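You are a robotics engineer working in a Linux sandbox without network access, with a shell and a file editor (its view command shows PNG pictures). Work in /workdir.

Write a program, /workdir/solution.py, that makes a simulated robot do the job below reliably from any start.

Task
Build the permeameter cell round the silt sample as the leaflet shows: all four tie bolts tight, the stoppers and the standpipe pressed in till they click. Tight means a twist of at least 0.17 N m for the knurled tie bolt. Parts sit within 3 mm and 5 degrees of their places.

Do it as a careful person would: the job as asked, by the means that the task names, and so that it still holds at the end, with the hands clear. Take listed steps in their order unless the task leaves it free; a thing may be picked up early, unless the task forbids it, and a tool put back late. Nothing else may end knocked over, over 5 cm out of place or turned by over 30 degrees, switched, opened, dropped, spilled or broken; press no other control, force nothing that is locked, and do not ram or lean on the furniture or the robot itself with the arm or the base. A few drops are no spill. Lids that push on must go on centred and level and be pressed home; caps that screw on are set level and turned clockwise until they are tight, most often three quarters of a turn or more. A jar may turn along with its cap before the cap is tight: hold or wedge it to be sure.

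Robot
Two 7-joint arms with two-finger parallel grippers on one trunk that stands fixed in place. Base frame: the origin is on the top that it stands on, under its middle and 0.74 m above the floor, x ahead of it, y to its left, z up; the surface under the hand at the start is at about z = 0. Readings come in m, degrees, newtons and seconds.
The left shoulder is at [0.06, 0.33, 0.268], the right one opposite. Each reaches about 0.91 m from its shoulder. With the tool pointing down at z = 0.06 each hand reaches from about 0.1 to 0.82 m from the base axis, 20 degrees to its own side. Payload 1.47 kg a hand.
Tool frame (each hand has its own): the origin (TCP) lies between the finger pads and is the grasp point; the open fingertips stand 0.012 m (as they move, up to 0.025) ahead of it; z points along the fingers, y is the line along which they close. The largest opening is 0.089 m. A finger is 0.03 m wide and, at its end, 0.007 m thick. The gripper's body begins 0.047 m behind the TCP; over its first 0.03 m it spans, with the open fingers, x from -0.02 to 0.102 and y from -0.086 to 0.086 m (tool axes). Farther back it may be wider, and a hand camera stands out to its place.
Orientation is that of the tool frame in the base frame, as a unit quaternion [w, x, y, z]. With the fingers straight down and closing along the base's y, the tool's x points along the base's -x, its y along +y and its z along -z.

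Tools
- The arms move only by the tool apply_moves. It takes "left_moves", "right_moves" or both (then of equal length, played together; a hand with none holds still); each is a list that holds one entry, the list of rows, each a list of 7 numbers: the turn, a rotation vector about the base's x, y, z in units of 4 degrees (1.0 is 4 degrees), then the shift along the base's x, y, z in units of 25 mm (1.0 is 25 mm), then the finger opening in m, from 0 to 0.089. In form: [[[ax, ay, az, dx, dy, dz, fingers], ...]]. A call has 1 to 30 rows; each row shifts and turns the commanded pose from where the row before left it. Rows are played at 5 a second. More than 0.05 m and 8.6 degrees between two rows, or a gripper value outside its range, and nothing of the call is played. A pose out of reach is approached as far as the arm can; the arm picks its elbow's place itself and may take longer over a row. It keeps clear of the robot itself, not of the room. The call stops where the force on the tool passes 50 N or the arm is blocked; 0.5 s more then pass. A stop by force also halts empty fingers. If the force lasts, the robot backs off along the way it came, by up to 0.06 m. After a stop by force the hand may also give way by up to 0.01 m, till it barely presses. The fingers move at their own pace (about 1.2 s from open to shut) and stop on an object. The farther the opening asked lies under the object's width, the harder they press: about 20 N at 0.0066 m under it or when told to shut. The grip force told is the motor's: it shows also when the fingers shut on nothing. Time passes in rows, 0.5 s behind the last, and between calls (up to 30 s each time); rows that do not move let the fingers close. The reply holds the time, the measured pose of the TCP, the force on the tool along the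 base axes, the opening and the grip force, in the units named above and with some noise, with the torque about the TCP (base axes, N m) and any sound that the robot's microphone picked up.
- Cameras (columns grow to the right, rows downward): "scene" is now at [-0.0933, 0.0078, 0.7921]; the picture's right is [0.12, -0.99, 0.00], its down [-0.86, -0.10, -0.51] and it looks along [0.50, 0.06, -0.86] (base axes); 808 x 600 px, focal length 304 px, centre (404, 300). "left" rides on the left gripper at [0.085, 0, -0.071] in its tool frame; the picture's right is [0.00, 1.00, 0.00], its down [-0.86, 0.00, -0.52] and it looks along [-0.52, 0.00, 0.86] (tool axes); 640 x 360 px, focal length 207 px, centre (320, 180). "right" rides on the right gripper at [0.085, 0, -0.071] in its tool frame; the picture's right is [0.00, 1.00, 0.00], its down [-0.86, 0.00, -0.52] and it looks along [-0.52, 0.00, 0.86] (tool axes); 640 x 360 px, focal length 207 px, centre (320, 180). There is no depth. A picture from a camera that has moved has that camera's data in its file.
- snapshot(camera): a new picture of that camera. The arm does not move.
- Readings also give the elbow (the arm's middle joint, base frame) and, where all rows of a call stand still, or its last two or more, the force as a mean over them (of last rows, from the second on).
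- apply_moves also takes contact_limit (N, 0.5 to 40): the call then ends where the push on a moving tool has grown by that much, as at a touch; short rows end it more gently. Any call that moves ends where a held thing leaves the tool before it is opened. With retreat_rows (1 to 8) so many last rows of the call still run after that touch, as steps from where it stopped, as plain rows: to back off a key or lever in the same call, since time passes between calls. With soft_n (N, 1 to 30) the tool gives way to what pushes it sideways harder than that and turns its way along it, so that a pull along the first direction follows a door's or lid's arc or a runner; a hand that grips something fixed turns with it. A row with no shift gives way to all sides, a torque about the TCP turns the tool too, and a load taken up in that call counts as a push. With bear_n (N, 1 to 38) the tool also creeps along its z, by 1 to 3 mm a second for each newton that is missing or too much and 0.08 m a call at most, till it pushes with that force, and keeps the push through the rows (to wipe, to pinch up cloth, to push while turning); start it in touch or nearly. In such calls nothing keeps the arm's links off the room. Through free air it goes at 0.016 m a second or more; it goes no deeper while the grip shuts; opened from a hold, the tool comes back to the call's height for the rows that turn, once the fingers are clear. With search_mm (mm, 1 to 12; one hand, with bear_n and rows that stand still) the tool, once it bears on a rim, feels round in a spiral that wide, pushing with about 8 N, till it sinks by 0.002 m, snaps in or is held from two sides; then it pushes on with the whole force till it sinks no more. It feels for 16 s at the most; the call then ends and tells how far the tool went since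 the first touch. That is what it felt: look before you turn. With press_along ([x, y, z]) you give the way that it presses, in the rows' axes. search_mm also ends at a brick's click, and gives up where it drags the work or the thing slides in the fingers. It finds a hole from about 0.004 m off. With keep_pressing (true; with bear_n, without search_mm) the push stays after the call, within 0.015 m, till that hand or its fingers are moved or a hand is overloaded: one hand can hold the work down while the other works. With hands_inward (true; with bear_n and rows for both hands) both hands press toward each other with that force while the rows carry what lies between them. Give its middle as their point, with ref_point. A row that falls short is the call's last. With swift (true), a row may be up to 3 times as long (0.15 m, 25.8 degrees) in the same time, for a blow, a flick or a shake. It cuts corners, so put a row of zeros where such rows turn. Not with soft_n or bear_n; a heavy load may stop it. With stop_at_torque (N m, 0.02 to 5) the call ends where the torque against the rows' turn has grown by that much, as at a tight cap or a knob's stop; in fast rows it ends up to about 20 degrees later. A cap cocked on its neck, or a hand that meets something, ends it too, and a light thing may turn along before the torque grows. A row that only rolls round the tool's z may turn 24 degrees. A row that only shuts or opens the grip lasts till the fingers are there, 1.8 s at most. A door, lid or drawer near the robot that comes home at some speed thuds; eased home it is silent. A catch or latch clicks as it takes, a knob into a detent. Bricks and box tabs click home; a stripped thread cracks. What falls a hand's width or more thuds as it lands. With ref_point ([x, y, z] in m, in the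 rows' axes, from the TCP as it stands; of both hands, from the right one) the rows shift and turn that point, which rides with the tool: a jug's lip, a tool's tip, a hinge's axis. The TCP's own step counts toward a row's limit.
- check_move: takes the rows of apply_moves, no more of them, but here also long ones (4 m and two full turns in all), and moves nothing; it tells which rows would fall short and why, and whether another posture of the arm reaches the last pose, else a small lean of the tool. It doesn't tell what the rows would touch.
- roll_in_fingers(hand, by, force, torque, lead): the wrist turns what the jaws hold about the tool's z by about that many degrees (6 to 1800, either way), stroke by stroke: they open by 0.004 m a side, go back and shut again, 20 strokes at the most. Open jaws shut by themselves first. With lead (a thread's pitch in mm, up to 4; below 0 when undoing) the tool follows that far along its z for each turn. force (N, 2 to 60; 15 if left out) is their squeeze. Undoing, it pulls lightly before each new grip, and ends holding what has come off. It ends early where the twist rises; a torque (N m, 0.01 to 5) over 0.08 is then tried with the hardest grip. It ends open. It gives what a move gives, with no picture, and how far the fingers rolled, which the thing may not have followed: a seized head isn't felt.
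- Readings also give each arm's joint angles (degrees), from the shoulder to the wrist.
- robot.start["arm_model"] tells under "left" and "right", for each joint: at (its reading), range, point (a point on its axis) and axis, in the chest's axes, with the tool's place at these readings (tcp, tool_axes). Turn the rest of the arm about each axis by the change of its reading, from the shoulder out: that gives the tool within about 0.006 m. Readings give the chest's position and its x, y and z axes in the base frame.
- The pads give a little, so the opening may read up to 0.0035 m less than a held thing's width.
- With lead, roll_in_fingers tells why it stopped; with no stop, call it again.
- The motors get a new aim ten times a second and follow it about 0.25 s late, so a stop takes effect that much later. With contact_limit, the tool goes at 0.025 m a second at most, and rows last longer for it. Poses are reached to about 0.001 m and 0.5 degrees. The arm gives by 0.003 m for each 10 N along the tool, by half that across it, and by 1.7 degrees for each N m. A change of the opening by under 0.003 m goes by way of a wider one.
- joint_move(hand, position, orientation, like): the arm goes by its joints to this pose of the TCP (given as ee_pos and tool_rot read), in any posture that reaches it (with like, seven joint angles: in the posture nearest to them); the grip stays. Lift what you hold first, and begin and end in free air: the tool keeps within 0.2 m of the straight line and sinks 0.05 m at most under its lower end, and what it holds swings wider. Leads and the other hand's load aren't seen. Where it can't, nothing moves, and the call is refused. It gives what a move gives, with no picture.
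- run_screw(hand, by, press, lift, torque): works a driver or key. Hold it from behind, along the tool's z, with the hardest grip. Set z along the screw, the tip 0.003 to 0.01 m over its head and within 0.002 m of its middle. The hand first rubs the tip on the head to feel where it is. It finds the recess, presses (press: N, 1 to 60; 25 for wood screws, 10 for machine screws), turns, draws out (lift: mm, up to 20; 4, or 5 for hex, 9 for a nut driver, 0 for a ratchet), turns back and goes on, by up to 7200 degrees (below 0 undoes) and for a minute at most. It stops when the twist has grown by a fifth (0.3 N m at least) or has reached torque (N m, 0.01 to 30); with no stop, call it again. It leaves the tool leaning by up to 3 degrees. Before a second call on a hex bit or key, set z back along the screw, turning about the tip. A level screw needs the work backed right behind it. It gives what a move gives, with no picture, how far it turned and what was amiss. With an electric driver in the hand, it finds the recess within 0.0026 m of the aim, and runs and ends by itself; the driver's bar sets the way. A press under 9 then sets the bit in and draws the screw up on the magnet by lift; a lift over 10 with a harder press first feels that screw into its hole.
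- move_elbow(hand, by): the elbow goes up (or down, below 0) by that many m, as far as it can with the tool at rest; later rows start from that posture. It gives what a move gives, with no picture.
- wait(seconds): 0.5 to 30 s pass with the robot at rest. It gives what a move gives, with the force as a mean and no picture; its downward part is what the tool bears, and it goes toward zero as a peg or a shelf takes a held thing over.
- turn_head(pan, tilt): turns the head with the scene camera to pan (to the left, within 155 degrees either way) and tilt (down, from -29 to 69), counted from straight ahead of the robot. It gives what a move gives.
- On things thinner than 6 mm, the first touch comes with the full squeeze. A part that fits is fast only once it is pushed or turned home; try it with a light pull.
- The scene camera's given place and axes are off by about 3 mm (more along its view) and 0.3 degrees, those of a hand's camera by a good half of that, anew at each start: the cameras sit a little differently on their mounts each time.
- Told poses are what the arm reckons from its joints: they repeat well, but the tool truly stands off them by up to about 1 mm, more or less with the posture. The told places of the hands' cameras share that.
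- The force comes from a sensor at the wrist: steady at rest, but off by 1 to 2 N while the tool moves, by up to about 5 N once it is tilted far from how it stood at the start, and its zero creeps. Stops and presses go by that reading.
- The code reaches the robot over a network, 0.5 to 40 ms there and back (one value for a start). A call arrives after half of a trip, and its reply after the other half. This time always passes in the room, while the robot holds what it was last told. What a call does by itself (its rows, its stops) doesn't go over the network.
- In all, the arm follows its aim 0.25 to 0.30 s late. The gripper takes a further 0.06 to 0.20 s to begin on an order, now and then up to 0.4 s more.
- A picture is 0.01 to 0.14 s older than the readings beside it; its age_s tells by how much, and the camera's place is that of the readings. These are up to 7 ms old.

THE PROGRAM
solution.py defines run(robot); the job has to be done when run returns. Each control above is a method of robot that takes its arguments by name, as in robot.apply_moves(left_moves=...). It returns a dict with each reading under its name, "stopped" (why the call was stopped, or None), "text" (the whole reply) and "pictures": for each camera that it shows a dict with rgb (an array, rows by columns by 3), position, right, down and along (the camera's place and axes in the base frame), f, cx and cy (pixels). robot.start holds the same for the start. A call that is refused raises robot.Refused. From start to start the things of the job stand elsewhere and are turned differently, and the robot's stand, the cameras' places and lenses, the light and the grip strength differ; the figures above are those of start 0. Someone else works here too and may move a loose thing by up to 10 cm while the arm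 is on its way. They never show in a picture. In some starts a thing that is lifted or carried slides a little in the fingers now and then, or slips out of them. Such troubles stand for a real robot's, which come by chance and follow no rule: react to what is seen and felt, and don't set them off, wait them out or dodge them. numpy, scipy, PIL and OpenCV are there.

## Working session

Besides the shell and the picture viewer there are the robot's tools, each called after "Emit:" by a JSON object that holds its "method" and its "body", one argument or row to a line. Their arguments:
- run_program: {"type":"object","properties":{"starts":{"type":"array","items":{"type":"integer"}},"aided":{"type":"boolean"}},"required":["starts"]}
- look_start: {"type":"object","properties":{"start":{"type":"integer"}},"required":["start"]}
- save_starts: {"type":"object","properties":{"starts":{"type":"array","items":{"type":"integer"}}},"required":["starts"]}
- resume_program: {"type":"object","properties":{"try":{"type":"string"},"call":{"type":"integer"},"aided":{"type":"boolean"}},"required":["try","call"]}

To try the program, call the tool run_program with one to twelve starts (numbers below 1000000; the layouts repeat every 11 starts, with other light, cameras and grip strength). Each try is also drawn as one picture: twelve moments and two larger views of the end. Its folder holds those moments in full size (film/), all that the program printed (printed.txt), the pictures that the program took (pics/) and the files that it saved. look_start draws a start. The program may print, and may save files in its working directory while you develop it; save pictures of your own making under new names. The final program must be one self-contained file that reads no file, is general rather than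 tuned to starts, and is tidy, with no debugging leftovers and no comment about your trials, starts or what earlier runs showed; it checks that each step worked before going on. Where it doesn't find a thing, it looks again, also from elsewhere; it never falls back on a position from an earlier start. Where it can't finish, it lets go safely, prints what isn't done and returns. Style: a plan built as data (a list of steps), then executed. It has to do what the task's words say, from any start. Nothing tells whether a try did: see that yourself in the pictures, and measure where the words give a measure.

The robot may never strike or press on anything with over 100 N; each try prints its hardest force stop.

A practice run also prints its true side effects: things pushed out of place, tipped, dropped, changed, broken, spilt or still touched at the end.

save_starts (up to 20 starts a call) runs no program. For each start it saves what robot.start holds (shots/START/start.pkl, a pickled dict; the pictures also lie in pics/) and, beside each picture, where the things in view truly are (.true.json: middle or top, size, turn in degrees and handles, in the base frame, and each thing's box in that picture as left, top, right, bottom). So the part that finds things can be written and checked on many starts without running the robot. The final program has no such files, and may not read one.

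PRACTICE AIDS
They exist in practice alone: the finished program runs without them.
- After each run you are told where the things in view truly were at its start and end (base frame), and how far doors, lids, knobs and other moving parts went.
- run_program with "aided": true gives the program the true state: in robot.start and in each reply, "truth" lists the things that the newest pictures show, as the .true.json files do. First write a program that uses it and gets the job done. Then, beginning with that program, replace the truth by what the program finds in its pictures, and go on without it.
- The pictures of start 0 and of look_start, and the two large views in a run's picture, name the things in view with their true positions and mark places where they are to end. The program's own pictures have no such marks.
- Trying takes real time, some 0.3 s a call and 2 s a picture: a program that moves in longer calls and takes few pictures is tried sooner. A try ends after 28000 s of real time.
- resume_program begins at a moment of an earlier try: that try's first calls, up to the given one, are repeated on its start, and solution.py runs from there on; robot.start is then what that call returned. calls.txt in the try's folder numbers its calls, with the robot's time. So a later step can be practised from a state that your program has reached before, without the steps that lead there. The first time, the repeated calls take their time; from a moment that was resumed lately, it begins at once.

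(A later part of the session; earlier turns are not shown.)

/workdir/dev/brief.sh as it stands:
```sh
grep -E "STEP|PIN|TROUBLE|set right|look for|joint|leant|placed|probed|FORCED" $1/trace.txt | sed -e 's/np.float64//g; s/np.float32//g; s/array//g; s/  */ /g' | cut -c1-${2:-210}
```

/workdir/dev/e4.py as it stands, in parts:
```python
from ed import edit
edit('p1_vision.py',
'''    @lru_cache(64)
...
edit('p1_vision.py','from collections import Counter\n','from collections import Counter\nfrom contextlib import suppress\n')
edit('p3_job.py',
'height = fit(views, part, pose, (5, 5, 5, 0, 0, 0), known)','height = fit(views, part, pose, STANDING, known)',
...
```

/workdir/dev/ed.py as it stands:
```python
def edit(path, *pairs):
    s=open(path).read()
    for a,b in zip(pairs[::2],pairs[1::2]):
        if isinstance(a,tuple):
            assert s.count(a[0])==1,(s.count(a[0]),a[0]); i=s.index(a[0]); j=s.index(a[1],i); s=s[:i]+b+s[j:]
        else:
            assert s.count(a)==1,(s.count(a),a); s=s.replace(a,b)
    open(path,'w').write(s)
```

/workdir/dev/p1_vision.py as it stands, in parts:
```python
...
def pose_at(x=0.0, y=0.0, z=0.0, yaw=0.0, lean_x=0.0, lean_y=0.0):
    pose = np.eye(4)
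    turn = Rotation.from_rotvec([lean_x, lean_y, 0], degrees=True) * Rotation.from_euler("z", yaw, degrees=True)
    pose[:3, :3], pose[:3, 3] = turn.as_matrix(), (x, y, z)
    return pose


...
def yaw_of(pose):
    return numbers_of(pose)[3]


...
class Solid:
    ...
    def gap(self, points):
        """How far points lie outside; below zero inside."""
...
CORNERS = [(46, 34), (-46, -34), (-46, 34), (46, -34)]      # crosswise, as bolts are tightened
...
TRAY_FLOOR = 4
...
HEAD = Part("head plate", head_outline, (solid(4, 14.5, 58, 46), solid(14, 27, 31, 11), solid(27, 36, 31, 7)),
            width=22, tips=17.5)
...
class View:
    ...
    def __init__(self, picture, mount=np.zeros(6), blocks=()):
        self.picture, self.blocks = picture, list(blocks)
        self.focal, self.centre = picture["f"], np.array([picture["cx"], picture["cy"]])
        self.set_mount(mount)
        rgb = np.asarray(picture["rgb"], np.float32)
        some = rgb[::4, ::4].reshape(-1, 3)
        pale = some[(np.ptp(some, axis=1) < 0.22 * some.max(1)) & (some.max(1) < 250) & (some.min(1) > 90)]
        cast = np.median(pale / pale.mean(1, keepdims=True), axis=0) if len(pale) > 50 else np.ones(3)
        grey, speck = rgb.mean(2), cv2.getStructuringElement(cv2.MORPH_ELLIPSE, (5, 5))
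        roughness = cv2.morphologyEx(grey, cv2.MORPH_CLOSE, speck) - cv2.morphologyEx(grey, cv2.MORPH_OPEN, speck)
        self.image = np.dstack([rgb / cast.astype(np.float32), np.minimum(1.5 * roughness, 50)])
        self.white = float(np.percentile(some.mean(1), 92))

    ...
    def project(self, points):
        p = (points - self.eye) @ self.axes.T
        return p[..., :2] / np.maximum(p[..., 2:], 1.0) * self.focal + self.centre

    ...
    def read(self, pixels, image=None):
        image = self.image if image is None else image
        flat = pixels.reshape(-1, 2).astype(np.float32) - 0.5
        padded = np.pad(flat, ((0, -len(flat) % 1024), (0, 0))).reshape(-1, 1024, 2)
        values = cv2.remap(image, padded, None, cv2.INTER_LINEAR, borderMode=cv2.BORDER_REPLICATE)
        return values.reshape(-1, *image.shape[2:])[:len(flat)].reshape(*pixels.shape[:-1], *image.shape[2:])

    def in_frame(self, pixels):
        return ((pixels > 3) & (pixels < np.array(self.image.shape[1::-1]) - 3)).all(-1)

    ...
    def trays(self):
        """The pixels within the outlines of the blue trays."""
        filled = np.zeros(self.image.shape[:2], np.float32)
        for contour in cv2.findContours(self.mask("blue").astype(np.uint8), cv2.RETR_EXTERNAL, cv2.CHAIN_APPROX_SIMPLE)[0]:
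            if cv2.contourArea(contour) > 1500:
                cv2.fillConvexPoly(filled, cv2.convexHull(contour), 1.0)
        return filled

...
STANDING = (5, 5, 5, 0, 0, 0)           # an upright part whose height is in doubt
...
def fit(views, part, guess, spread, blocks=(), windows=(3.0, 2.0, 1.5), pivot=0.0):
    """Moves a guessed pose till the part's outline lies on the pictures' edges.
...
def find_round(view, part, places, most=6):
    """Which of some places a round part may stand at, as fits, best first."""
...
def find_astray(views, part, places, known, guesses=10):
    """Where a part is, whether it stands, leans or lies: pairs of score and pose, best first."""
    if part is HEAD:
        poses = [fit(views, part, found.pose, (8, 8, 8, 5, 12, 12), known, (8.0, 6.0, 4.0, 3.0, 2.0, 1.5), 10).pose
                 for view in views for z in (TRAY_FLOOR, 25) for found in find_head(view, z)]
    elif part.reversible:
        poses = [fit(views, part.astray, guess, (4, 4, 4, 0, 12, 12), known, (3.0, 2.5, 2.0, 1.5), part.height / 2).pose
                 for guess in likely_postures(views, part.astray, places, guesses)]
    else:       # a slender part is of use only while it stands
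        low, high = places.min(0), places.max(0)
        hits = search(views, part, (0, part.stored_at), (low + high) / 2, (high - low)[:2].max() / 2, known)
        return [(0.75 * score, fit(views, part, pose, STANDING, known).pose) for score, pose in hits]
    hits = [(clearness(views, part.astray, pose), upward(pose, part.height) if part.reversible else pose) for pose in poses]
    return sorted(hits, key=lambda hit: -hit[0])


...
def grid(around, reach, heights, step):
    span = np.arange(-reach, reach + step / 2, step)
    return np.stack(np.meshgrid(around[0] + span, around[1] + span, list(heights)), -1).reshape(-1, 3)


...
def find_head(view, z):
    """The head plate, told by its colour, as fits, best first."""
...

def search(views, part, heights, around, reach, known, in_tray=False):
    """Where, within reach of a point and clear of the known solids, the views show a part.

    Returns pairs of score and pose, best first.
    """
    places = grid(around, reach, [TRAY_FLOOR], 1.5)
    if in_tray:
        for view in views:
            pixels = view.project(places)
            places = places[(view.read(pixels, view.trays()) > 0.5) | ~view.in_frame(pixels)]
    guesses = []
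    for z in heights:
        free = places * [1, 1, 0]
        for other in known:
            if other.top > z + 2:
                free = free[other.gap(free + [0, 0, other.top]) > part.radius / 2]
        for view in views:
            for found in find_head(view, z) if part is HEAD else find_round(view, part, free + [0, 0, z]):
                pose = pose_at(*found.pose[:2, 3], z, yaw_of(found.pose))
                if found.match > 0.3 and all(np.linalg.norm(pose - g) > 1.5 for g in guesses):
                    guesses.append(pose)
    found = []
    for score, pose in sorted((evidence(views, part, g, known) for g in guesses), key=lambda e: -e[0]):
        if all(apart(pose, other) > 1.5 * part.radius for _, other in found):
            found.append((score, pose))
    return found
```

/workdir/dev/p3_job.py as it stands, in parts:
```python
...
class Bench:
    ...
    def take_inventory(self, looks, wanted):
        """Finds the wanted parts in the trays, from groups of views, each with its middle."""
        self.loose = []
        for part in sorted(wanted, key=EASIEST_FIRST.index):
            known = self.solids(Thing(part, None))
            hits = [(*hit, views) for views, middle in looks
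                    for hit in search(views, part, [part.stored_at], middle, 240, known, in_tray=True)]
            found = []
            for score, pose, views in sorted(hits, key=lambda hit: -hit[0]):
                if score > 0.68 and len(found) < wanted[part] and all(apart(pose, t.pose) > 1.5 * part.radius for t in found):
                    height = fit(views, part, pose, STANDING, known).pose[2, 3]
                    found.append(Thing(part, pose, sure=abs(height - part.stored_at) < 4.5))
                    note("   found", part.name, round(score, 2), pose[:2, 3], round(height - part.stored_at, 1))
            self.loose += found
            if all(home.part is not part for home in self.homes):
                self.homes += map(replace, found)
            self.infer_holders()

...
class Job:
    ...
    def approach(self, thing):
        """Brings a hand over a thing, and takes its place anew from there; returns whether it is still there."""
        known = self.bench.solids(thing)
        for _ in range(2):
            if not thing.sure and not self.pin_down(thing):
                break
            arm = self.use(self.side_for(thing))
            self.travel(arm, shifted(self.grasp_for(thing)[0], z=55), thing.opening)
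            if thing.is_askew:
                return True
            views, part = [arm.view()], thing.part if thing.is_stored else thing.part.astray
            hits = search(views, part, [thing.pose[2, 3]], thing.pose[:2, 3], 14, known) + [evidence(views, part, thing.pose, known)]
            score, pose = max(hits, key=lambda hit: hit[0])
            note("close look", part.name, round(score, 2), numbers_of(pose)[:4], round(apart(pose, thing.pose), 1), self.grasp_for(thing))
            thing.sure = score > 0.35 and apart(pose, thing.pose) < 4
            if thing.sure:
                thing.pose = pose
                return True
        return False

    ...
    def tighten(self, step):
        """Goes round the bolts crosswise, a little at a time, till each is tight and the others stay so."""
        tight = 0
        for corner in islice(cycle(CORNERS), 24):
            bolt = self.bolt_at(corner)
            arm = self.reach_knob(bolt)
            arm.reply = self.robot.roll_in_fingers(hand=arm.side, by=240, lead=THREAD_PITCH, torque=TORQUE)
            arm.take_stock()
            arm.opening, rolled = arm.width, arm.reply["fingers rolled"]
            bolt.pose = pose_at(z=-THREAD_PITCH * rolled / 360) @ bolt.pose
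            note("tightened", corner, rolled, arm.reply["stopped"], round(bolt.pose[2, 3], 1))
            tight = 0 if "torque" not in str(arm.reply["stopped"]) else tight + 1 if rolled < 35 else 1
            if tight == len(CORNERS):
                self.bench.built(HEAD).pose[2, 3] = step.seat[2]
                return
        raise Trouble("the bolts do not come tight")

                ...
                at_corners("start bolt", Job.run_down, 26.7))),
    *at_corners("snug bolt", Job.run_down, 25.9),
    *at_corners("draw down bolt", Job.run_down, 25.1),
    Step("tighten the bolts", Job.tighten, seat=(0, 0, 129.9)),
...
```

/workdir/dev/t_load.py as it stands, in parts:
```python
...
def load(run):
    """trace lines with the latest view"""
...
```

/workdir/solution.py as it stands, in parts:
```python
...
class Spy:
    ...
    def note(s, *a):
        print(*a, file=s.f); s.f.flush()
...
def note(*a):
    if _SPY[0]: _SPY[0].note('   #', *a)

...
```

```bash
cd /workdir/runs; grep -c leant 023_*/trace.txt; grep -h -E 'HIDDEN|PIN' 023_*/trace.txt | sed 's/  */ /g' | cut -c1-120; grep -c ' joint ' 023_*/trace.txt; cd ../dev; cat > t_elb.py <<'E'
import pickle,sys,re,numpy as np,glob
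np.set_printoptions(precision=0,suppress=True,linewidth=200)
for f in sorted(glob.glob(f'../runs/{sys.argv[1]}_start*/log.pkl')):
    D=pickle.load(open(f,'rb')); low={'left':[], 'right':[]}; F=[]
    for n,name,kw,r in D['log']:
        if name=='snapshot': continue
        h = kw.get('hand') or ('left' if 'left_moves' in kw else 'right')
        low[h].append((n,1000*np.array(r[h+'_elbow']),np.array(r[h+'_joint angles']))); F.append((round(np.linalg.norm(r[h+'_force']),1),n))
    for h in low: print(f[8:19],h[0],'lowest',*min(low[h],key=lambda t:t[1][2]),'| J3max',*max(low[h],key=lambda t:abs(t[2][2])))
    print('    forces',[(float(a),b) for a,b in sorted(F)[-3:]])
E
python3 t_elb.py 023
```

```text
023_start57/trace.txt:0
023_start61/trace.txt:0
023_start62/trace.txt:0
023_start63/trace.txt:0
023_start64/trace.txt:0
023_start65/trace.txt:0
023_start66/trace.txt:0
 # HIDDEN standpipe [432.95 333.84 8. ]
 # HIDDEN stopper [421.13 214.4 8. ]
 # HIDDEN head plate [575.86 259.07 4. ]
 # PIN True standpipe [432.11 333.85 8. ] 0
 # PIN True head plate [575.16 259.02 4. ] 0
 # PIN True stopper [420.57 214.58 8. ] 0
 # HIDDEN tie bolt [352.18 356.04 4. ]
 # HIDDEN standpipe [430.82 437.54 8. ]
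 # HIDDEN cell spring [ 435.95 -270.35 4. ]
 # PIN True tie bolt [349.37 355.87 0. ] 0
 # PIN True standpipe [430.21 437.2 8. ] 0
 # PIN False cell spring [299.5 292.84 10.5 ] 30
 # PIN False cell spring [485.7 289.68 9.56] 63
 # PIN False cell spring [301.97 254.82 18.87] 69
 # PIN True cell spring [ 435.52 -269.98 4. ] 0
 # HIDDEN tie bolt [351.76 288.29 4. ]
 # HIDDEN standpipe [426.5 315.65 8. ]
 # HIDDEN cell spring [ 421.79 -377.11 4. ]
 # PIN True tie bolt [348.55 288.9 0. ] 0
 # PIN True standpipe [425.98 315.77 8. ] 0
 # PIN False cell spring [479.26 168.46 5.62] 55
 # PIN False cell spring [307.5 150.14 19. ] 90
 # PIN False cell spring [489.35 331.75 10.21] 56
 # PIN True cell spring [ 420.97 -376.94 4. ] 0
 # HIDDEN standpipe [426.14 328.66 8. ]
 # HIDDEN bolt bush [484.22 239.85 6. ]
 # HIDDEN rubber gasket [ 513.1 -404.86 12. ]
 # PIN True standpipe [425.54 328.48 8. ] 0
 # PIN True bolt bush [483.98 239.56 6. ] 0
 # PIN False rubber gasket [451.27 22.66 27.31] 44
 # PIN True rubber gasket [ 513.01 -405. 12. ] 0
 # HIDDEN standpipe [420.79 264.58 8. ]
 # HIDDEN bolt bush [480.97 285.69 6. ]
 # HIDDEN rubber gasket [ 512.88 -370.31 12. ]
 # PIN True standpipe [420.22 264.53 8. ] 0
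 # PIN True bolt bush [480.29 285.64 4. ] 0
 # PIN False rubber gasket [419.29 56.48 36.74] 62
 # PIN False rubber gasket [404.1 51.85 29.34] 63
 # PIN False rubber gasket [299.65 108.3 39. ] 90
 # PIN True rubber gasket [ 512.32 -370.19 12. ] 0
 # HIDDEN standpipe [406.53 395.68 8. ]
 # HIDDEN bolt bush [466.89 363.39 6. ]
 # HIDDEN rubber gasket [ 506.55 -288.92 12. ]
 # PIN True standpipe [406.71 396.21 8. ] 0
 # PIN True bolt bush [467. 363.05 6. ] 0
 # PIN False rubber gasket [428.14 154.28 25.11] 45
 # PIN False rubber gasket [363.25 225.31 22.56] 68
 # PIN False rubber gasket [460.66 156.81 35.19] 62
 # PIN True rubber gasket [ 505.58 -289.55 12. ] 0
 # PIN False cell spring [ 424.54 -291.4 4. ] 0
 # PIN True cell spring [ 447.81 -242.55 4. ] 0
 # PIN True head plate [530.73 273.87 4. ] 0
 # HIDDEN tie bolt [361.11 151.33 4. ]
 # HIDDEN standpipe [434.02 238.37 8. ]
 # HIDDEN cell spring [ 425.53 -381.73 4. ]
 # PIN True tie bolt [360.34 151.37 4. ] 0
 # PIN True standpipe [433.61 238.61 8. ] 0
 # PIN False cell spring [326.76 249.32 17.76] 68
 # PIN False cell spring [326.76 141.32 17.76] 68
 # PIN False cell spring [335.02 63.3 19. ] 90
 # PIN True cell spring [ 424.79 -381.73 4. ] 0
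023_start57/trace.txt:7
023_start61/trace.txt:5
023_start62/trace.txt:8
023_start63/trace.txt:5
023_start64/trace.txt:6
023_start65/trace.txt:6
023_start66/trace.txt:11
023_start57 l lowest 276 [256. 222. 464.] [  21.   40.   36.   74.  -23.   73. -147.] | J3max 281 [248. 215. 468.] [  23.   39.   36.   63.  -22.   84. -149.]
023_start57 r lowest 52 [ 247. -291.  497.] [ 16.  30. -14. 113.  11.  39. -12.] | J3max 178 [  55. -367.  563.] [ 30. -13. -34. 111.  -7.  80.  -2.]
    forces [(4.6, 89), (4.7, 90), (4.9, 92)]
023_start61 l lowest 346 [-13. 160. 501.] [-50. -38.  85. 126.  38.  54.  22.] | J3max 347 [-13. 159. 501.] [-50. -38.  85. 126.  38.  54.  22.]
023_start61 r lowest 70 [ 240. -225.  480.] [ 35.  35. -20. 106.  17.  43.  -2.] | J3max 178 [  62. -367.  563.] [ 43. -13. -32. 112.  -7.  80.  12.]
    forces [(4.3, 105), (4.4, 108), (4.5, 106)]
023_start62 l lowest 358 [-29. 148. 486.] [-49. -41.  92. 116.  37.  59.  36.] | J3max 358 [-29. 148. 486.] [-49. -41.  92. 116.  37.  59.  36.]
023_start62 r lowest 74 [ 242. -287.  500.] [ 16.  29. -12. 114.   9.  38.  -9.] | J3max 9 [  51. -360.  564.] [ 25. -13. -27. 112.  -6.  79.  -0.]
    forces [(4.7, 111), (6.2, 463), (8.3, 427)]
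023_start63 l lowest 383 [246. 221. 474.] [  22.   38.   39.   80.  -24.   71. -160.] | J3max 392 [201. 246. 516.] [  19.   25.   40.   98.  -18.   64. -124.]
023_start63 r lowest 110 [ 248. -339.  498.] [ -0.  29.  -8. 113.   6.  38. -20.] | J3max 49 [ 164. -325.  547.] [ 15.  11. -26. 129.   7.  42.  60.]
    forces [(4.4, 97), (5.6, 422), (6.0, 454)]
023_start64 l lowest 188 [223. 268. 509.] [ 24.  26. -11. 115.   8.  40.  98.] | J3max 323 [125. 293. 556.] [ -3.   6.  50. 109. -16.  61.  61.]
023_start64 r lowest 122 [ 246. -338.  501.] [ -2.  28.  -2. 114.   2.  38. -13.] | J3max 1 [  53. -384.  561.] [ 42. -16. -42. 112. -11.  80.   3.]
    forces [(4.6, 109), (6.6, 321), (8.2, 417)]
023_start65 l lowest 408 [-47. 141. 471.] [-47. -48.  82. 126.  46.  61.  20.] | J3max 408 [-47. 141. 471.] [-47. -48.  82. 126.  46.  61.  20.]
023_start65 r lowest 75 [ 242. -269.  495.] [ 20.  30.  -4. 111.   3.  39.   6.] | J3max 5 [ 207. -252.  515.] [ 18.  25.  33. 103. -16.  56. -32.]
    forces [(4.8, 111), (5.0, 110), (7.5, 491)]
023_start66 l lowest 323 [262. 208. 449.] [  24.   44.   33.   67.  -23.   76. -148.] | J3max 408 [179. 287. 537.] [   1.   18.   52.   97.  -15.   72. -153.]
023_start66 r lowest 78 [ 246. -308.  499.] [  8.  29.  -4. 113.   3.  38.  -5.] | J3max 1 [  54. -406.  556.] [ 52. -18. -54. 110. -15.  81.   2.]
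    forces [(5.6, 441), (7.9, 313), (8.9, 458)]
```

```bash
cd /workdir/runs; grep -h tightened 023_start65/trace.txt 023_start66/trace.txt | cut -c1-200; grep -A45 'STEP put on the head' 023_start65/trace.txt | sed 's/np.float64//g; s/np.float32//g; s/array//g; s/  */ /g' | cut -c1-230 | head -75
```

```text
   # tightened (46, 34) 1.0 the twist at the wrist rose to the torque asked for 25.1
   # tightened (-46, -34) 2.0 the twist at the wrist rose to the torque asked for 25.1
   # tightened (-46, 34) 1.0 the twist at the wrist rose to the torque asked for 25.1
   # tightened (46, -34) 2.0 the twist at the wrist rose to the torque asked for 25.1
   # tightened (46, 34) 240.0 None 24.4
   # tightened (-46, -34) 180.0 the twist at the wrist rose to the torque asked for 24.6
   # tightened (-46, 34) 240.0 None 24.4
   # tightened (46, -34) 198.0 the twist at the wrist rose to the torque asked for 24.6
   # tightened (46, 34) 1.0 the twist at the wrist rose to the torque asked for 24.4
   # tightened (-46, -34) 1.0 the twist at the wrist rose to the torque asked for 24.6
   # tightened (-46, 34) 11.0 the twist at the wrist rose to the torque asked for 24.4
 # STEP put on the head plate
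208 t454 r apply 20 [480.1, -281.5, 330.2, 180.0, -0.2, 0.2] F [0.3, 0.0, -0.6] Tz 0.0 w 70.0 g 0.1 
209 t460 l apply 22 [556.2, 336.8, 101.2, 270.6, -0.1, 0.1] F [-0.1, 0.1, 0.0] Tz 0.0 w 34.0 g 0.0 
210 snap left pic 69
 # close look head plate 0.59 [557.13 336.08 4. 90.43] 1.0 (([556.57, 336.96, 46.46, -89.57, 0. , 0. ]), (0.8542542974149763))
211 t461 l apply 1 [556.9, 335.9, 72.9, 270.6, -0.1, 0.1] F [0.0, -0.2, 0.0] Tz 0.0 w 34.0 g 0.1 
212 t463 l apply 6 {'contact_limit': 4} [557.5, 335.9, 46.4, 270.6, -0.1, 0.1] F [0.3, -0.1, 0.1] Tz 0.0 w 34.0 g 0.1 
213 t465 l apply 1 [557.3, 336.1, 46.4, 270.6, -0.1, 0.1] F [-0.1, -0.1, 0.0] Tz 0.01 w 22.0 g 18.4 
214 snap left pic 70
 # taken [ -0.04 -0. -42.4 -0.13 -0. 0.08] 22.0 shown -0.5
215 t466 l apply 3 [556.9, 336.1, 71.3, 270.5, -0.1, 0.1] F [-0.2, -0.1, -3.6] Tz 0.0 w 22.0 g 18.4 
216 t469 l apply 18 [501.8, 187.7, 150.3, 266.8, -0.4, -1.0] F [1.4, -0.7, 3.8] Tz 0.0 w 17.5 g 0.0 stopped in row 11 (left hand): the held thing left the tool; the comma
 # TROUBLE the left hand did not arrive (stopped in row 11 (left hand): the held thing left the tool; the commanded pose is now the measured one)
217 t470 l apply 4 [498.3, 190.7, 145.0, 266.8, 0.2, -0.3] F [0.0, -0.1, -0.2] Tz 0.01 w 14.7 g 0.1 
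218 t471 l apply 1 [498.3, 190.7, 145.0, 266.8, 0.2, -0.3] F [0.1, -0.1, -0.2] Tz 0.01 w 33.5 g 0.1 
219 t472 l apply 2 [498.5, 191.2, 165.0, 266.7, 0.1, -0.4] F [0.1, -0.3, 0.0] Tz 0.0 w 33.5 g 0.0 
 # STEP put on the head plate
220 t476 l apply 17 [602.7, 187.4, 220.3, 180.2, 0.2, 0.0] F [-0.1, 0.0, -0.2] Tz 0.01 w 33.5 g 0.0 
221 snap left pic 71
222 t479 l apply 10 [541.8, 292.0, 219.6, 180.2, 0.2, 0.0] F [0.2, -0.5, -0.1] Tz 0.01 w 33.5 g 0.1 
223 snap left pic 72
224 t481 l apply 10 [429.2, 231.9, 220.0, 180.2, 0.2, 0.0] F [0.1, 0.0, -0.1] Tz 0.0 w 33.5 g 0.1 
225 snap left pic 73
 # look for head plate [513.19 227.16] [((0.7), ([530.66, 274.38, 23.09]), 1), ((0.7), ([530.65, 274.38, 23.09]), 1), ((0.7), ([530.65, 274.38, 23.09]), 1), ((0.7), ([530.66, 274.38, 23.12]), 1)]
226 t490 l apply 17 [533.5, 269.1, 119.5, 104.8, -0.0, 0.2] F [-0.2, 0.0, -0.2] Tz 0.0 w 33.5 g 0.1 
227 snap left pic 74
228 t493 l apply 15 [535.8, 273.9, 119.8, 180.0, 0.2, 0.1] F [-0.1, -0.2, -0.3] Tz 0.0 w 33.5 g 0.1 
229 snap left pic 75
230 t497 l apply 15 [532.3, 279.7, 119.7, 254.7, 0.2, 0.1] F [-0.1, 0.1, -0.2] Tz 0.0 w 33.5 g 0.1 
231 snap left pic 76
 # pinned head plate [((0.67), ([530.87, 273.95, 23.09]), 1), ((0.67), ([530.87, 273.95, 23.08]), 1), ((0.67), ([530.87, 273.95, 23.08]), 1)]
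 # levelled [(0.6516151), (0.6710844)] 4 [530.88 274.33 41.09] 1.192043125082583
 # PIN True head plate [530.73 273.87 4. ] 0
232 t502 l apply 7 [530.6, 274.0, 101.8, 269.1, 0.2, -0.0] F [-0.1, -0.2, -0.2] Tz 0.0 w 33.5 g 0.1 
233 snap left pic 77
 # close look head plate 0.57 [530.96 272.8 4. 88.96] 1.1 (([530.73, 273.87, 46.46, -91.04, 0. , 0. ]), (0.8396378124550762))
234 t502 l apply 1 [531.9, 272.6, 73.9, 269.1, 0.2, -0.0] F [-0.1, -0.1, 0.1] Tz 0.0 w 33.5 g 0.0 
235 t503 l apply 1 [530.2, 272.5, 73.2, 269.1, 0.2, -0.0] F [-0.1, 0.2, -0.5] Tz 0.0 w 33.5 g 0.0 
236 t504 l apply 1 [530.3, 272.5, 73.3, 269.1, 0.2, -0.0] F [-0.3, 0.2, -0.5] Tz 0.0 w 33.5 g 0.1 
237 t506 l apply 6 {'contact_limit': 4} [530.7, 273.1, 45.6, 269.1, 0.1, 0.1] F [0.0, 0.0, -0.2] Tz 0.0 w 33.5 g 0.0 
238 t507 l apply 1 [530.9, 273.2, 46.7, 269.0, 0.2, -0.0] F [0.0, 0.0, 0.0] Tz -0.01 w 22.0 g 17.8 
239 snap left pic 78
 # taken [ 0.52 -0. -42.7 0.05 0. -0.16] 22.0 shown -0.8
240 t509 l apply 3 [530.7, 273.5, 71.1, 269.0, 0.1, 0.1] F [0.5, 0.0, -3.6] Tz 0.0 w 22.0 g 18.3 
241 t512 l apply 16 [443.3, 48.9, 193.4, 262.6, 0.1, 0.1] F [0.0, -0.2, -3.7] Tz 0.0 w 22.0 g 18.3 
242 snap left pic 79
 # slid 0.6
 # cell base [442.52 48.09 0. -97.21] [ 0.57 -0.37 0. -0.12] 0.92 0.51
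243 t513 l apply 1 [442.6, 48.6, 187.4, 262.6, 0.1, 0.1] F [-0.1, -0.2, -3.3] Tz 0.0 w 22.0 g 17.7 
 # lined up [-0.04 0.06 13.9 ]
244 t515 l apply 4 {'contact_limit': 3} [443.7, 48.7, 172.8, 262.6, 0.1, 0.1] F [-0.3, -0.2, -2.5] Tz 0.01 w 22.0 g 18.2 stopped in row 4 (left hand): the force on the tool changed by as much
 # lowered True -0.7 [-0.3 -0.2 -2.5]
245 t516 l apply 1 [442.6, 48.4, 172.9, 262.6, 0.1, 0.1] F [0.0, 0.0, 0.0] Tz 0.0 w 33.5 g 0.1 
246 t518 l apply 6 [443.0, 48.9, 219.0, 262.6, 0.1, 0.1] F [0.2, -0.2, -0.3] Tz -0.01 w 33.5 g 0.0 
247 snap left pic 80
 # placed head plate [-0.94 0.89 -0.02 0.04] 0.88 0.76
 # STEP set in bush 1
248 t522 l apply 17 [466.7, 255.4, 93.3, 187.6, 0.2, 0.1] F [-0.3, 0.0, -0.2] Tz 0.0 w 30.7 g 0.1 
249 snap left pic 81
 # close look bolt bush 0.73 [467.73 255.12 6. 0. ] 0.5 (([ 467.79, 255.58, 37.7 , -172.5 , 0. , 0. ]), (0.025))
250 t523 l apply 2 [467.7, 255.6, 51.4, 187.6, 0.2, 0.2] F [0.2, 0.0, -0.5] Tz 0.0 w 30.7 g 0.1 
251 t524 l apply 3 {'contact_limit': 4} [467.5, 254.6, 37.6, 187.6, 0.2, 0.1] F [-0.1, 0.0, -0.3] Tz 0.0 w 30.7 g 0.1 
```

View /workdir/runs/023_start65/film.png

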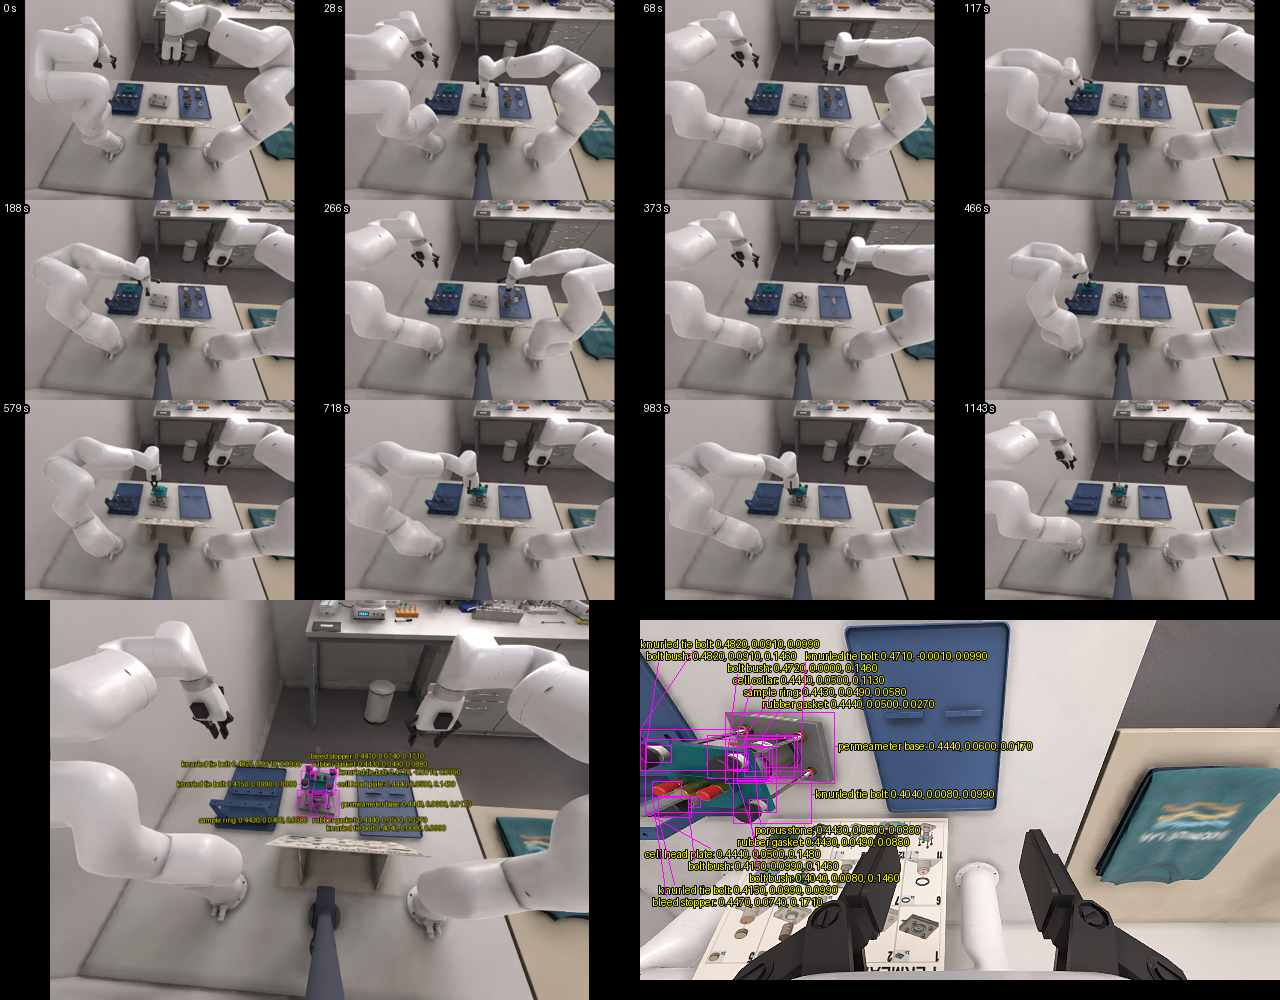

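```bash
cd /workdir/runs; for d in 019_* 022_* 023_*; do x=$(grep tightened $d/trace.txt | awk '{printf "%s%s ", $5, ($6=="None"?"-":"")}' | sed 's/\.0//g'); [ -n "$x" ] && echo "$d: $x"; done; grep -A32 'STEP snug bolt 1' 023_start65/trace.txt | cut -c1-200; grep -A8 'STEP tighten' 023_start65/trace.txt | cut -c1-400;  grep -h 'probed tie' 023_start65/trace.txt 023_start66/trace.txt
```

```text
019_start29: 77 193 160 30 1 1 
019_start31: 0 1 0 1 
019_start32: 113 122 161 148 1 1 1 
019_start34: 1 28 17 62 1 54 1 17 1 
019_start36: 43 1 61 36 1 1 1 
019_start37: 1 103 104 188 1 37 1 1 12 
019_start38: 1 1 60 40 1 1 1 
022_start44: 164 81 112 139 1 17 1 
022_start45: 1 20 1 0 
022_start46: 240- 240- 240- 240- 130 27 83 37 1 27 1 
022_start47: 190 103 183 139 1 28 1 
022_start48: 0 1 1 2 
022_start49: 240- 240- 240- 89 84 77 1 27 1 
022_start50: 1 27 21 31 
022_start52: 240- 240- 240- 190 111 26 9 1 
022_start55: 92 1 80 37 7 10 1 
023_start57: 114 133 174 61 1 2 1 
023_start61: 47 44 21 10 1 
023_start62: 195 132 182 107 1 17 1 
023_start63: 240- 200 136 132 1 36 0 1 1 
023_start64: 57 92 1 1 1 
023_start65: 1 2 1 2 
023_start66: 240- 180 240- 198 1 1 11 
   # STEP snug bolt 1
422 t900 l apply 9  [472.0, 0.8, 212.5, 36.4, 0.3, 0.3] F [-0.4, 0.0, -0.6] Tz 0.01 w 36.7 g 0.1 
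423 t902 l apply 6 {'contact_limit': 5} [471.7, 0.7, 184.8, 36.2, 0.2, 0.2] F [-0.2, -0.1, -0.4] Tz 0.0 w 36.7 g 0.0 
424 t908 l apply 21  [471.6, 0.9, 184.6, 34.6, 0.1, -0.1] F [-0.5, 0.0, -0.2] Tz 0.0 w 32.0 g 0.1 
425 t914 l apply 21  [471.9, 1.3, 183.7, 33.6, 0.1, -0.1] F [-0.3, -0.2, -0.2] Tz 0.01 w 32.0 g 0.0 
   # STEP snug bolt 2
426 t916 l apply 5  [414.1, 100.0, 212.8, 36.8, -0.1, -0.1] F [-0.1, 0.1, -0.2] Tz 0.0 w 36.7 g 0.0 
427 t917 l apply 6 {'contact_limit': 5} [414.4, 99.7, 184.0, 37.3, 0.0, -0.1] F [-0.1, -0.1, -0.4] Tz 0.01 w 36.7 g 0.0 
428 t924 l apply 24  [415.0, 100.4, 183.2, 28.5, -0.1, -0.1] F [-0.4, 0.0, -0.5] Tz 0.01 w 32.0 g 0.0 
429 t930 l apply 25  [415.0, 100.1, 183.9, 27.2, -0.1, -0.1] F [-0.5, -0.1, -0.4] Tz 0.0 w 32.0 g 0.0 
   # STEP snug bolt 3
430 t932 l apply 5  [482.2, 92.5, 212.4, 48.3, -0.0, 0.1] F [-0.2, -0.1, -0.4] Tz 0.0 w 36.7 g 0.1 
431 t934 l apply 6 {'contact_limit': 5} [482.3, 92.5, 184.3, 48.2, -0.0, 0.1] F [0.1, -0.2, 0.0] Tz 0.0 w 36.7 g 0.1 
432 t940 l apply 21  [482.2, 92.0, 183.7, 46.9, 0.2, -0.1] F [-0.1, -0.1, -0.4] Tz 0.0 w 32.0 g 0.1 
433 t946 l apply 21  [482.0, 92.4, 183.4, 45.8, 0.2, -0.1] F [-0.3, -0.3, -0.2] Tz 0.0 w 32.0 g 0.1 
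   # STEP snug bolt 4
434 t947 l apply 5  [403.8, 8.8, 212.7, 48.7, 0.3, -0.0] F [0.0, -0.3, -0.2] Tz 0.0 w 36.7 g 0.1 
435 t949 l apply 6 {'contact_limit': 5} [404.4, 8.8, 183.7, 48.6, 0.2, 0.2] F [-0.3, 0.0, -0.2] Tz 0.0 w 36.7 g 0.1 
436 t956 l apply 21  [404.8, 8.7, 183.3, 33.4, -0.1, 0.1] F [-0.3, -0.1, -0.4] Tz 0.0 w 32.0 g 0.0 
437 t962 l apply 21  [404.0, 9.2, 183.3, 32.6, -0.1, 0.1] F [-0.1, -0.2, -0.2] Tz 0.0 w 32.0 g 0.1 
   # STEP draw down bolt 1
438 t963 l apply 4  [472.2, 0.6, 211.9, 35.9, -0.1, 0.1] F [-0.1, -0.5, 0.1] Tz 0.0 w 36.7 g 0.0 
439 t965 l apply 6 {'contact_limit': 5} [471.6, 0.9, 183.1, 35.9, -0.1, -0.0] F [-0.4, -0.1, -0.1] Tz 0.0 w 36.7 g 0.1 
440 t972 l apply 27  [471.7, 1.3, 181.8, 354.0, 0.2, 0.2] F [-0.3, -0.4, -0.4] Tz 0.01 w 32.0 g 0.0 
   # STEP draw down bolt 2
441 t975 l apply 8  [414.8, 100.5, 211.5, 35.9, -0.1, 0.1] F [-0.4, -0.1, -0.5] Tz 0.01 w 36.7 g 0.1 
442 t976 l apply 6 {'contact_limit': 5} [414.2, 100.0, 182.6, 35.7, -0.1, 0.2] F [-0.5, -0.1, -0.5] Tz 0.01 w 36.7 g 0.0 
443 t983 l apply 27  [414.2, 99.7, 181.8, 6.1, 0.0, -0.0] F [-0.1, -0.3, -0.4] Tz 0.01 w 31.5 g 0.0 
   # STEP draw down bolt 3
444 t986 l apply 8  [482.6, 93.0, 211.6, 48.7, 0.2, -0.2] F [-0.4, -0.1, -0.8] Tz 0.0 w 36.7 g 0.1 
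445 t988 l apply 6 {'contact_limit': 5} [482.5, 93.2, 182.9, 48.6, 0.2, -0.2] F [-0.4, -0.1, -0.4] Tz 0.01 w 36.7 g 0.1 
446 t995 l apply 27  [482.3, 92.9, 181.8, 5.7, -0.2, -0.0] F [-0.4, -0.2, -0.7] Tz 0.0 w 32.5 g 0.2 
   # STEP draw down bolt 4
   # STEP tighten the bolts
450 t1008 l apply 8  [472.7, 0.9, 211.5, 35.7, 0.2, -0.2] F [-0.6, -0.1, -0.3] Tz 0.0 w 36.7 g 0.1 
451 t1010 l apply 6 {'contact_limit': 5} [472.0, 1.2, 183.0, 35.6, 0.2, -0.2] F [-0.3, -0.5, -0.4] Tz 0.0 w 36.7 g 0.0 
452 t1023 l roll_  {'by': 240, 'lead': 1.0, 'torque': 0.24} [472.8, -0.2, 183.1, 14.5, -0.2, -0.0] F [-0.5, -0.2, -0.6] Tz 0.01 w 37.5 g 0.1 fingers rolled: 1.0| strokes: 2| stopped: the twist at the wrist rose to the torque asked for
   # tightened (46, 34) 1.0 the twist at the wrist rose to the torque asked for 25.1
453 t1025 l apply 5  [414.3, 100.2, 210.8, 36.6, -0.3, -0.1] F [-0.3, 0.0, -0.2] Tz 0.0 w 37.5 g 0.0 
454 t1027 l apply 6 {'contact_limit': 5} [414.3, 99.8, 182.6, 36.5, -0.2, -0.1] F [-0.3, -0.2, -0.2] Tz 0.0 w 37.5 g 0.0 
455 t1039 l roll_  {'by': 240, 'lead': 1.0, 'torque': 0.24} [414.7, 98.9, 182.5, 24.1, -0.4, -0.1] F [-0.2, -0.3, -0.5] Tz 0.01 w 37.5 g 0.1 fingers rolled: 2.0| strokes: 2| stopped: the twist at the wrist rose to the torque asked for
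   # tightened (-46, -34) 2.0 the twist at the wrist rose to the torque asked for 25.1
   # probed tie bolt True 0.3
   # probed tie bolt True 0.5
   # probed tie bolt True 0.3
   # probed tie bolt True 0.3
   # probed tie bolt True -0.3
   # probed tie bolt True -0.4
   # probed tie bolt True -0.4
   # probed tie bolt True -0.3
```

```bash
cd /workdir/dev; python3 - <<'E'
import pickle
D=pickle.load(open('../runs/023_start65/log.pkl','rb'))
for n,name,kw,r in D['log'][-3:]:
    pass
for t in r['truth']: print(t)
for n,name,kw,r in D['log']:
    if name=='roll_in_fingers': print(r['text'][-900:]); break
E
ls ../runs/023_start65; cat ../runs/015_start4/printed.txt | cut -c1-260 | head -40
```

```text
{'name': 'permeameter base', 'centre': [0.444, 0.06, 0.017], 'size': [0.172, 0.116, 0.033], 'yaw': 83.0, 'tilt': 0, 'foot_top_z': [0.0, 0.033]}
{'name': 'porous stone', 'centre': [0.443, 0.05, 0.028], 'size': [0.044, 0.044, 0.013], 'yaw': 151.0, 'tilt': 0, 'foot_top_z': [0.021, 0.034]}
{'name': 'rubber gasket', 'centre': [0.444, 0.05, 0.027], 'size': [0.058, 0.058, 0.005], 'yaw': -8.0, 'tilt': 0, 'foot_top_z': [0.025, 0.03]}
{'name': 'sample ring', 'centre': [0.443, 0.049, 0.058], 'size': [0.054, 0.054, 0.056], 'yaw': 83.0, 'tilt': 0, 'foot_top_z': [0.03, 0.086]}
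{'name': 'porous stone', 'centre': [0.443, 0.05, 0.088], 'size': [0.044, 0.044, 0.013], 'yaw': 91.0, 'tilt': 0, 'foot_top_z': [0.082, 0.095]}
{'name': 'rubber gasket', 'centre': [0.443, 0.049, 0.088], 'size': [0.058, 0.058, 0.005], 'yaw': 7.0, 'tilt': 0, 'foot_top_z': [0.086, 0.091]}
{'name': 'cell spring', 'centre': [0.442, 0.05, 0.112], 'size': [0.034, 0.034, 0.034], 'yaw': 117.0, 'tilt': 0, 'foot_top_z': [0.095, 0.129]}
{'name': 'cell collar', 'centre': [0.444, 0.05, 0.113], 'size': [0.058, 0.058, 0.044], 'yaw': 91.0, 'tilt': 0, 'foot_top_z': [0.091, 0.135]}
{'name': 'cell head plate', 'centre': [0.444, 0.05, 0.148], 'size': [0.116, 0.092, 0.037], 'yaw': 83.0, 'tilt': 0, 'foot_top_z': [0.13, 0.167]}
{'name': 'bolt bush', 'centre': [0.472, 0.0, 0.146], 'size': [0.019, 0.019, 0.013], 'yaw': 60.0, 'tilt': 0, 'foot_top_z': [0.14, 0.153]}
{'name': 'bolt bush', 'centre': [0.415, 0.099, 0.146], 'size': [0.019, 0.019, 0.013], 'yaw': 60.0, 'tilt': 0, 'foot_top_z': [0.14, 0.153]}
{'name': 'bolt bush', 'centre': [0.482, 0.091, 0.146], 'size': [0.019, 0.019, 0.013], 'yaw': 100.0, 'tilt': 0, 'foot_top_z': [0.14, 0.153]}
{'name': 'bolt bush', 'centre': [0.404, 0.008, 0.146], 'size': [0.019, 0.019, 0.013], 'yaw': 91.0, 'tilt': 0, 'foot_top_z': [0.14, 0.153]}
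{'name': 'knurled tie bolt', 'centre': [0.471, -0.001, 0.099], 'size': [0.025, 0.025, 0.148], 'yaw': -17.0, 'tilt': 0, 'foot_top_z': [0.025, 0.173]}
{'name': 'knurled tie bolt', 'centre': [0.482, 0.091, 0.099], 'size': [0.025, 0.025, 0.148], 'yaw': 2.0, 'tilt': 0, 'foot_top_z': [0.025, 0.173]}
{'name': 'knurled tie bolt', 'centre': [0.404, 0.008, 0.099], 'size': [0.025, 0.025, 0.148], 'yaw': -177.0, 'tilt': 0, 'foot_top_z': [0.025, 0.173]}
4728, -0.0002, 0.1831]
left_tool_rot: [0.0, -0.126, 0.992, -0.002]
left_force: [-0.5, -0.2, -0.6]
left_mean force: [-0.44, -0.38, -0.69]
left_wrist_torque: [0.04, -0.06, 0.01]
left_gripper_width: 0.0375
left_gripper_force: 0.1
left_joint angles: [15.9, 14.6, 24.8, 107.8, -7.0, 58.9, -121.9]
left_elbow: [0.1691, 0.2762, 0.5399]
right_ee_pos: [0.4801, -0.2815, 0.3299]
right_tool_rot: [0.002, 1.0, 0.0, -0.002]
right_force: [-0.4, -0.8, -1.0]
right_mean force: [-0.32, -0.98, -1.17]
right_wrist_torque: [0.13, -0.06, 0.01]
right_gripper_width: 0.07
right_gripper_force: 0.0
right_joint angles: [12.2, -10.8, -5.0, 111.6, -1.1, 79.3, 7.5]
right_elbow: [0.058, -0.335, 0.566]
chest position: [-0.0001, -0.0002, 0.2682]
chest axes: [[1.0, 0.0, 0.0], [0.0, 1.0, 0.0], [0.0, 0.0, 1.0]]
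head pan, tilt: [4.5, 55.7]
fingers rolled: 1.0
strokes: 2
stopped: the twist at the wrist rose to the torque asked for
calls.txt
film
film.png
log.pkl
pics
printed.txt
solution.py
trace.txt
z0 188.0
bear 188.0 [-1.8  4.   5.1]
186.4 [373.6  -26.   186.4    0.11   0.34  -0.46] 37.6 [-0.5 -0.1  0. ] [ 0.   -0.07  0.  ] 338.0 ['fingers rolled: 720.0', 'strokes: 5'] {'stopped': None, 'time_s': 338.0, 'fingers rolled': 720.0, 'strokes': 5}
184.3 [374.4  -26.1  184.3    0.23  -0.23  -0.8 ] 37.6 [-0.3  0.1 -0.3] [-0.03 -0.05  0.  ] 389.2 ['fingers rolled: 720.0', 'strokes: 5'] {'stopped': None, 'time_s': 389.2, 'fingers rolled': 720.0, 'strokes': 5}
180.8 [374.   -25.8  180.8    0.34  -0.8   -0.23] 37.199999999999996 [-0.3  0.2 -0.2] [-0.05 -0.05 -0.01] 440.4 ['fingers rolled: 720.0', 'strokes: 5'] {'stopped': None, 'time_s': 440.4, 'fingers rolled': 720.0, 'strokes': 5}
179.5 [373.6  -26.   179.5    0.46  -0.57   0.34] 37.6 [-0.5  0.  -0.2] [-0.01 -0.07 -0.01] 491.6 ['fingers rolled: 720.0', 'strokes: 5'] {'stopped': None, 'time_s': 491.6, 'fingers rolled': 720.0, 'strokes': 5}
```

```bash
cd /workdir/dev; cat > e5.py <<'E'
from ed import edit
edit('p1_vision.py',
'''    else:       # a slender part is of use only while it stands
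        low, high = places.min(0), places.max(0)
        hits = search(views, part, (0, part.stored_at), (low + high) / 2, (high - low)[:2].max() / 2, known)
        return [(0.75 * score, fit(views, part, pose, STANDING, known).pose) for score, pose in hits]
''','''    else:       # a slender part stands only in its holder
        low, high = places.min(0), places.max(0)
        hits = search(views, part, part.stored_at, (low + high) / 2, (high - low)[:2].max() / 2, known)
        return [(0.75 * score, pose) for score, pose in hits]
''',
('def search(views','    found = []\n    for score, pose in sorted((evidence'),
'''def search(views, part, z, around, reach, known, in_tray=False):
    """Where, at a height, within reach of a point and clear of the known solids, the views show a part.

    Returns pairs of score and pose, best first.
    """
    places = grid(around, reach, [z], 1.5)
    if in_tray:
        for view in views:
            pixels = view.project(places * [1, 1, 0] + [0, 0, TRAY_FLOOR])
            places = places[(view.read(pixels, view.trays()) > 0.5) | ~view.in_frame(pixels)]
    for other in known:
        if other.top > z + 2:
            places = places[other.gap(places + [0, 0, other.top - z]) > part.radius / 2]
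    guesses = []
    for view in views:
        for found in find_head(view, z) if part is HEAD else find_round(view, part, places):
            pose = pose_at(*found.pose[:2, 3], z, yaw_of(found.pose))
            if found.match > 0.3 and all(np.linalg.norm(pose - g) > 1.5 for g in guesses):
                guesses.append(pose)
''')
edit('p3_job.py',
'search(views, part, [part.stored_at], middle','search(views, part, part.stored_at, middle',
'search(views, part, [thing.pose[2, 3]], thing','search(views, part, thing.pose[2, 3], thing',
'Job.run_down, 25.9)','Job.run_down, 26.1)','Job.run_down, 25.1)','Job.run_down, 25.5)',
'islice(cycle(CORNERS), 24)','islice(cycle(CORNERS), 32)')
E
python3 e5.py; cat > final.sh <<'E'
cd /workdir/dev; cat p1_vision.py p2_arm.py p3_job.py | grep -v '^ *note(' > ../solution.py; python3 -c "exec(open('../solution.py').read())"; grep -n 'note' ../solution.py; wc ../solution.py; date
E
sh final.sh; python3 -m pyflakes ../solution.py 2>&1 | head; awk 'length>128{print FILENAME": "FNR": "length}' ../solution.py; python3 - <<'E'
import ast,collections
src=open('/workdir/solution.py').read(); t=ast.parse(src)
used=collections.Counter()
for n in ast.walk(t):
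    if isinstance(n,ast.Name) and isinstance(n.ctx,ast.Load): used[n.id]+=1
    if isinstance(n,ast.Attribute) and isinstance(n.ctx,ast.Load): used[n.attr]+=1
for n in ast.walk(t):
    names=[]
    if isinstance(n,(ast.FunctionDef,ast.ClassDef)): names=[n.name]
    if isinstance(n,ast.Name) and isinstance(n.ctx,ast.Store): names=[n.id]
    if isinstance(n,ast.Attribute) and isinstance(n.ctx,ast.Store): names=[n.attr]
    if isinstance(n,ast.alias): names=[(n.asname or n.name)]
    for x in names:
        if not used[x] and x not in('_','__init__'): print('unused',x,getattr(n,'lineno',''))
for f in ast.walk(t):
    if isinstance(f,ast.FunctionDef):
        L={n.id for n in ast.walk(f) if isinstance(n,ast.Name) and isinstance(n.ctx,ast.Load)}
        S={n.id for n in ast.walk(f) if isinstance(n,ast.Name) and isinstance(n.ctx,ast.Store)}|{a.arg for a in f.args.args}
        if S-L-{'_','self'}: print(f.name,f.lineno,S-L-{'_','self'})
E
```

```text
 1718 10151 83723 ../solution.py
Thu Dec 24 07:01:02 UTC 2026
python3.13: No module named pyflakes
../solution.py: 351: 130
../solution.py: 1260: 135
../solution.py: 1281: 131
../solution.py: 1296: 131
../solution.py: 1322: 140
../solution.py: 1583: 130
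unused run 1717
prepare 1183 {'step'}
survey 1206 {'step'}
```

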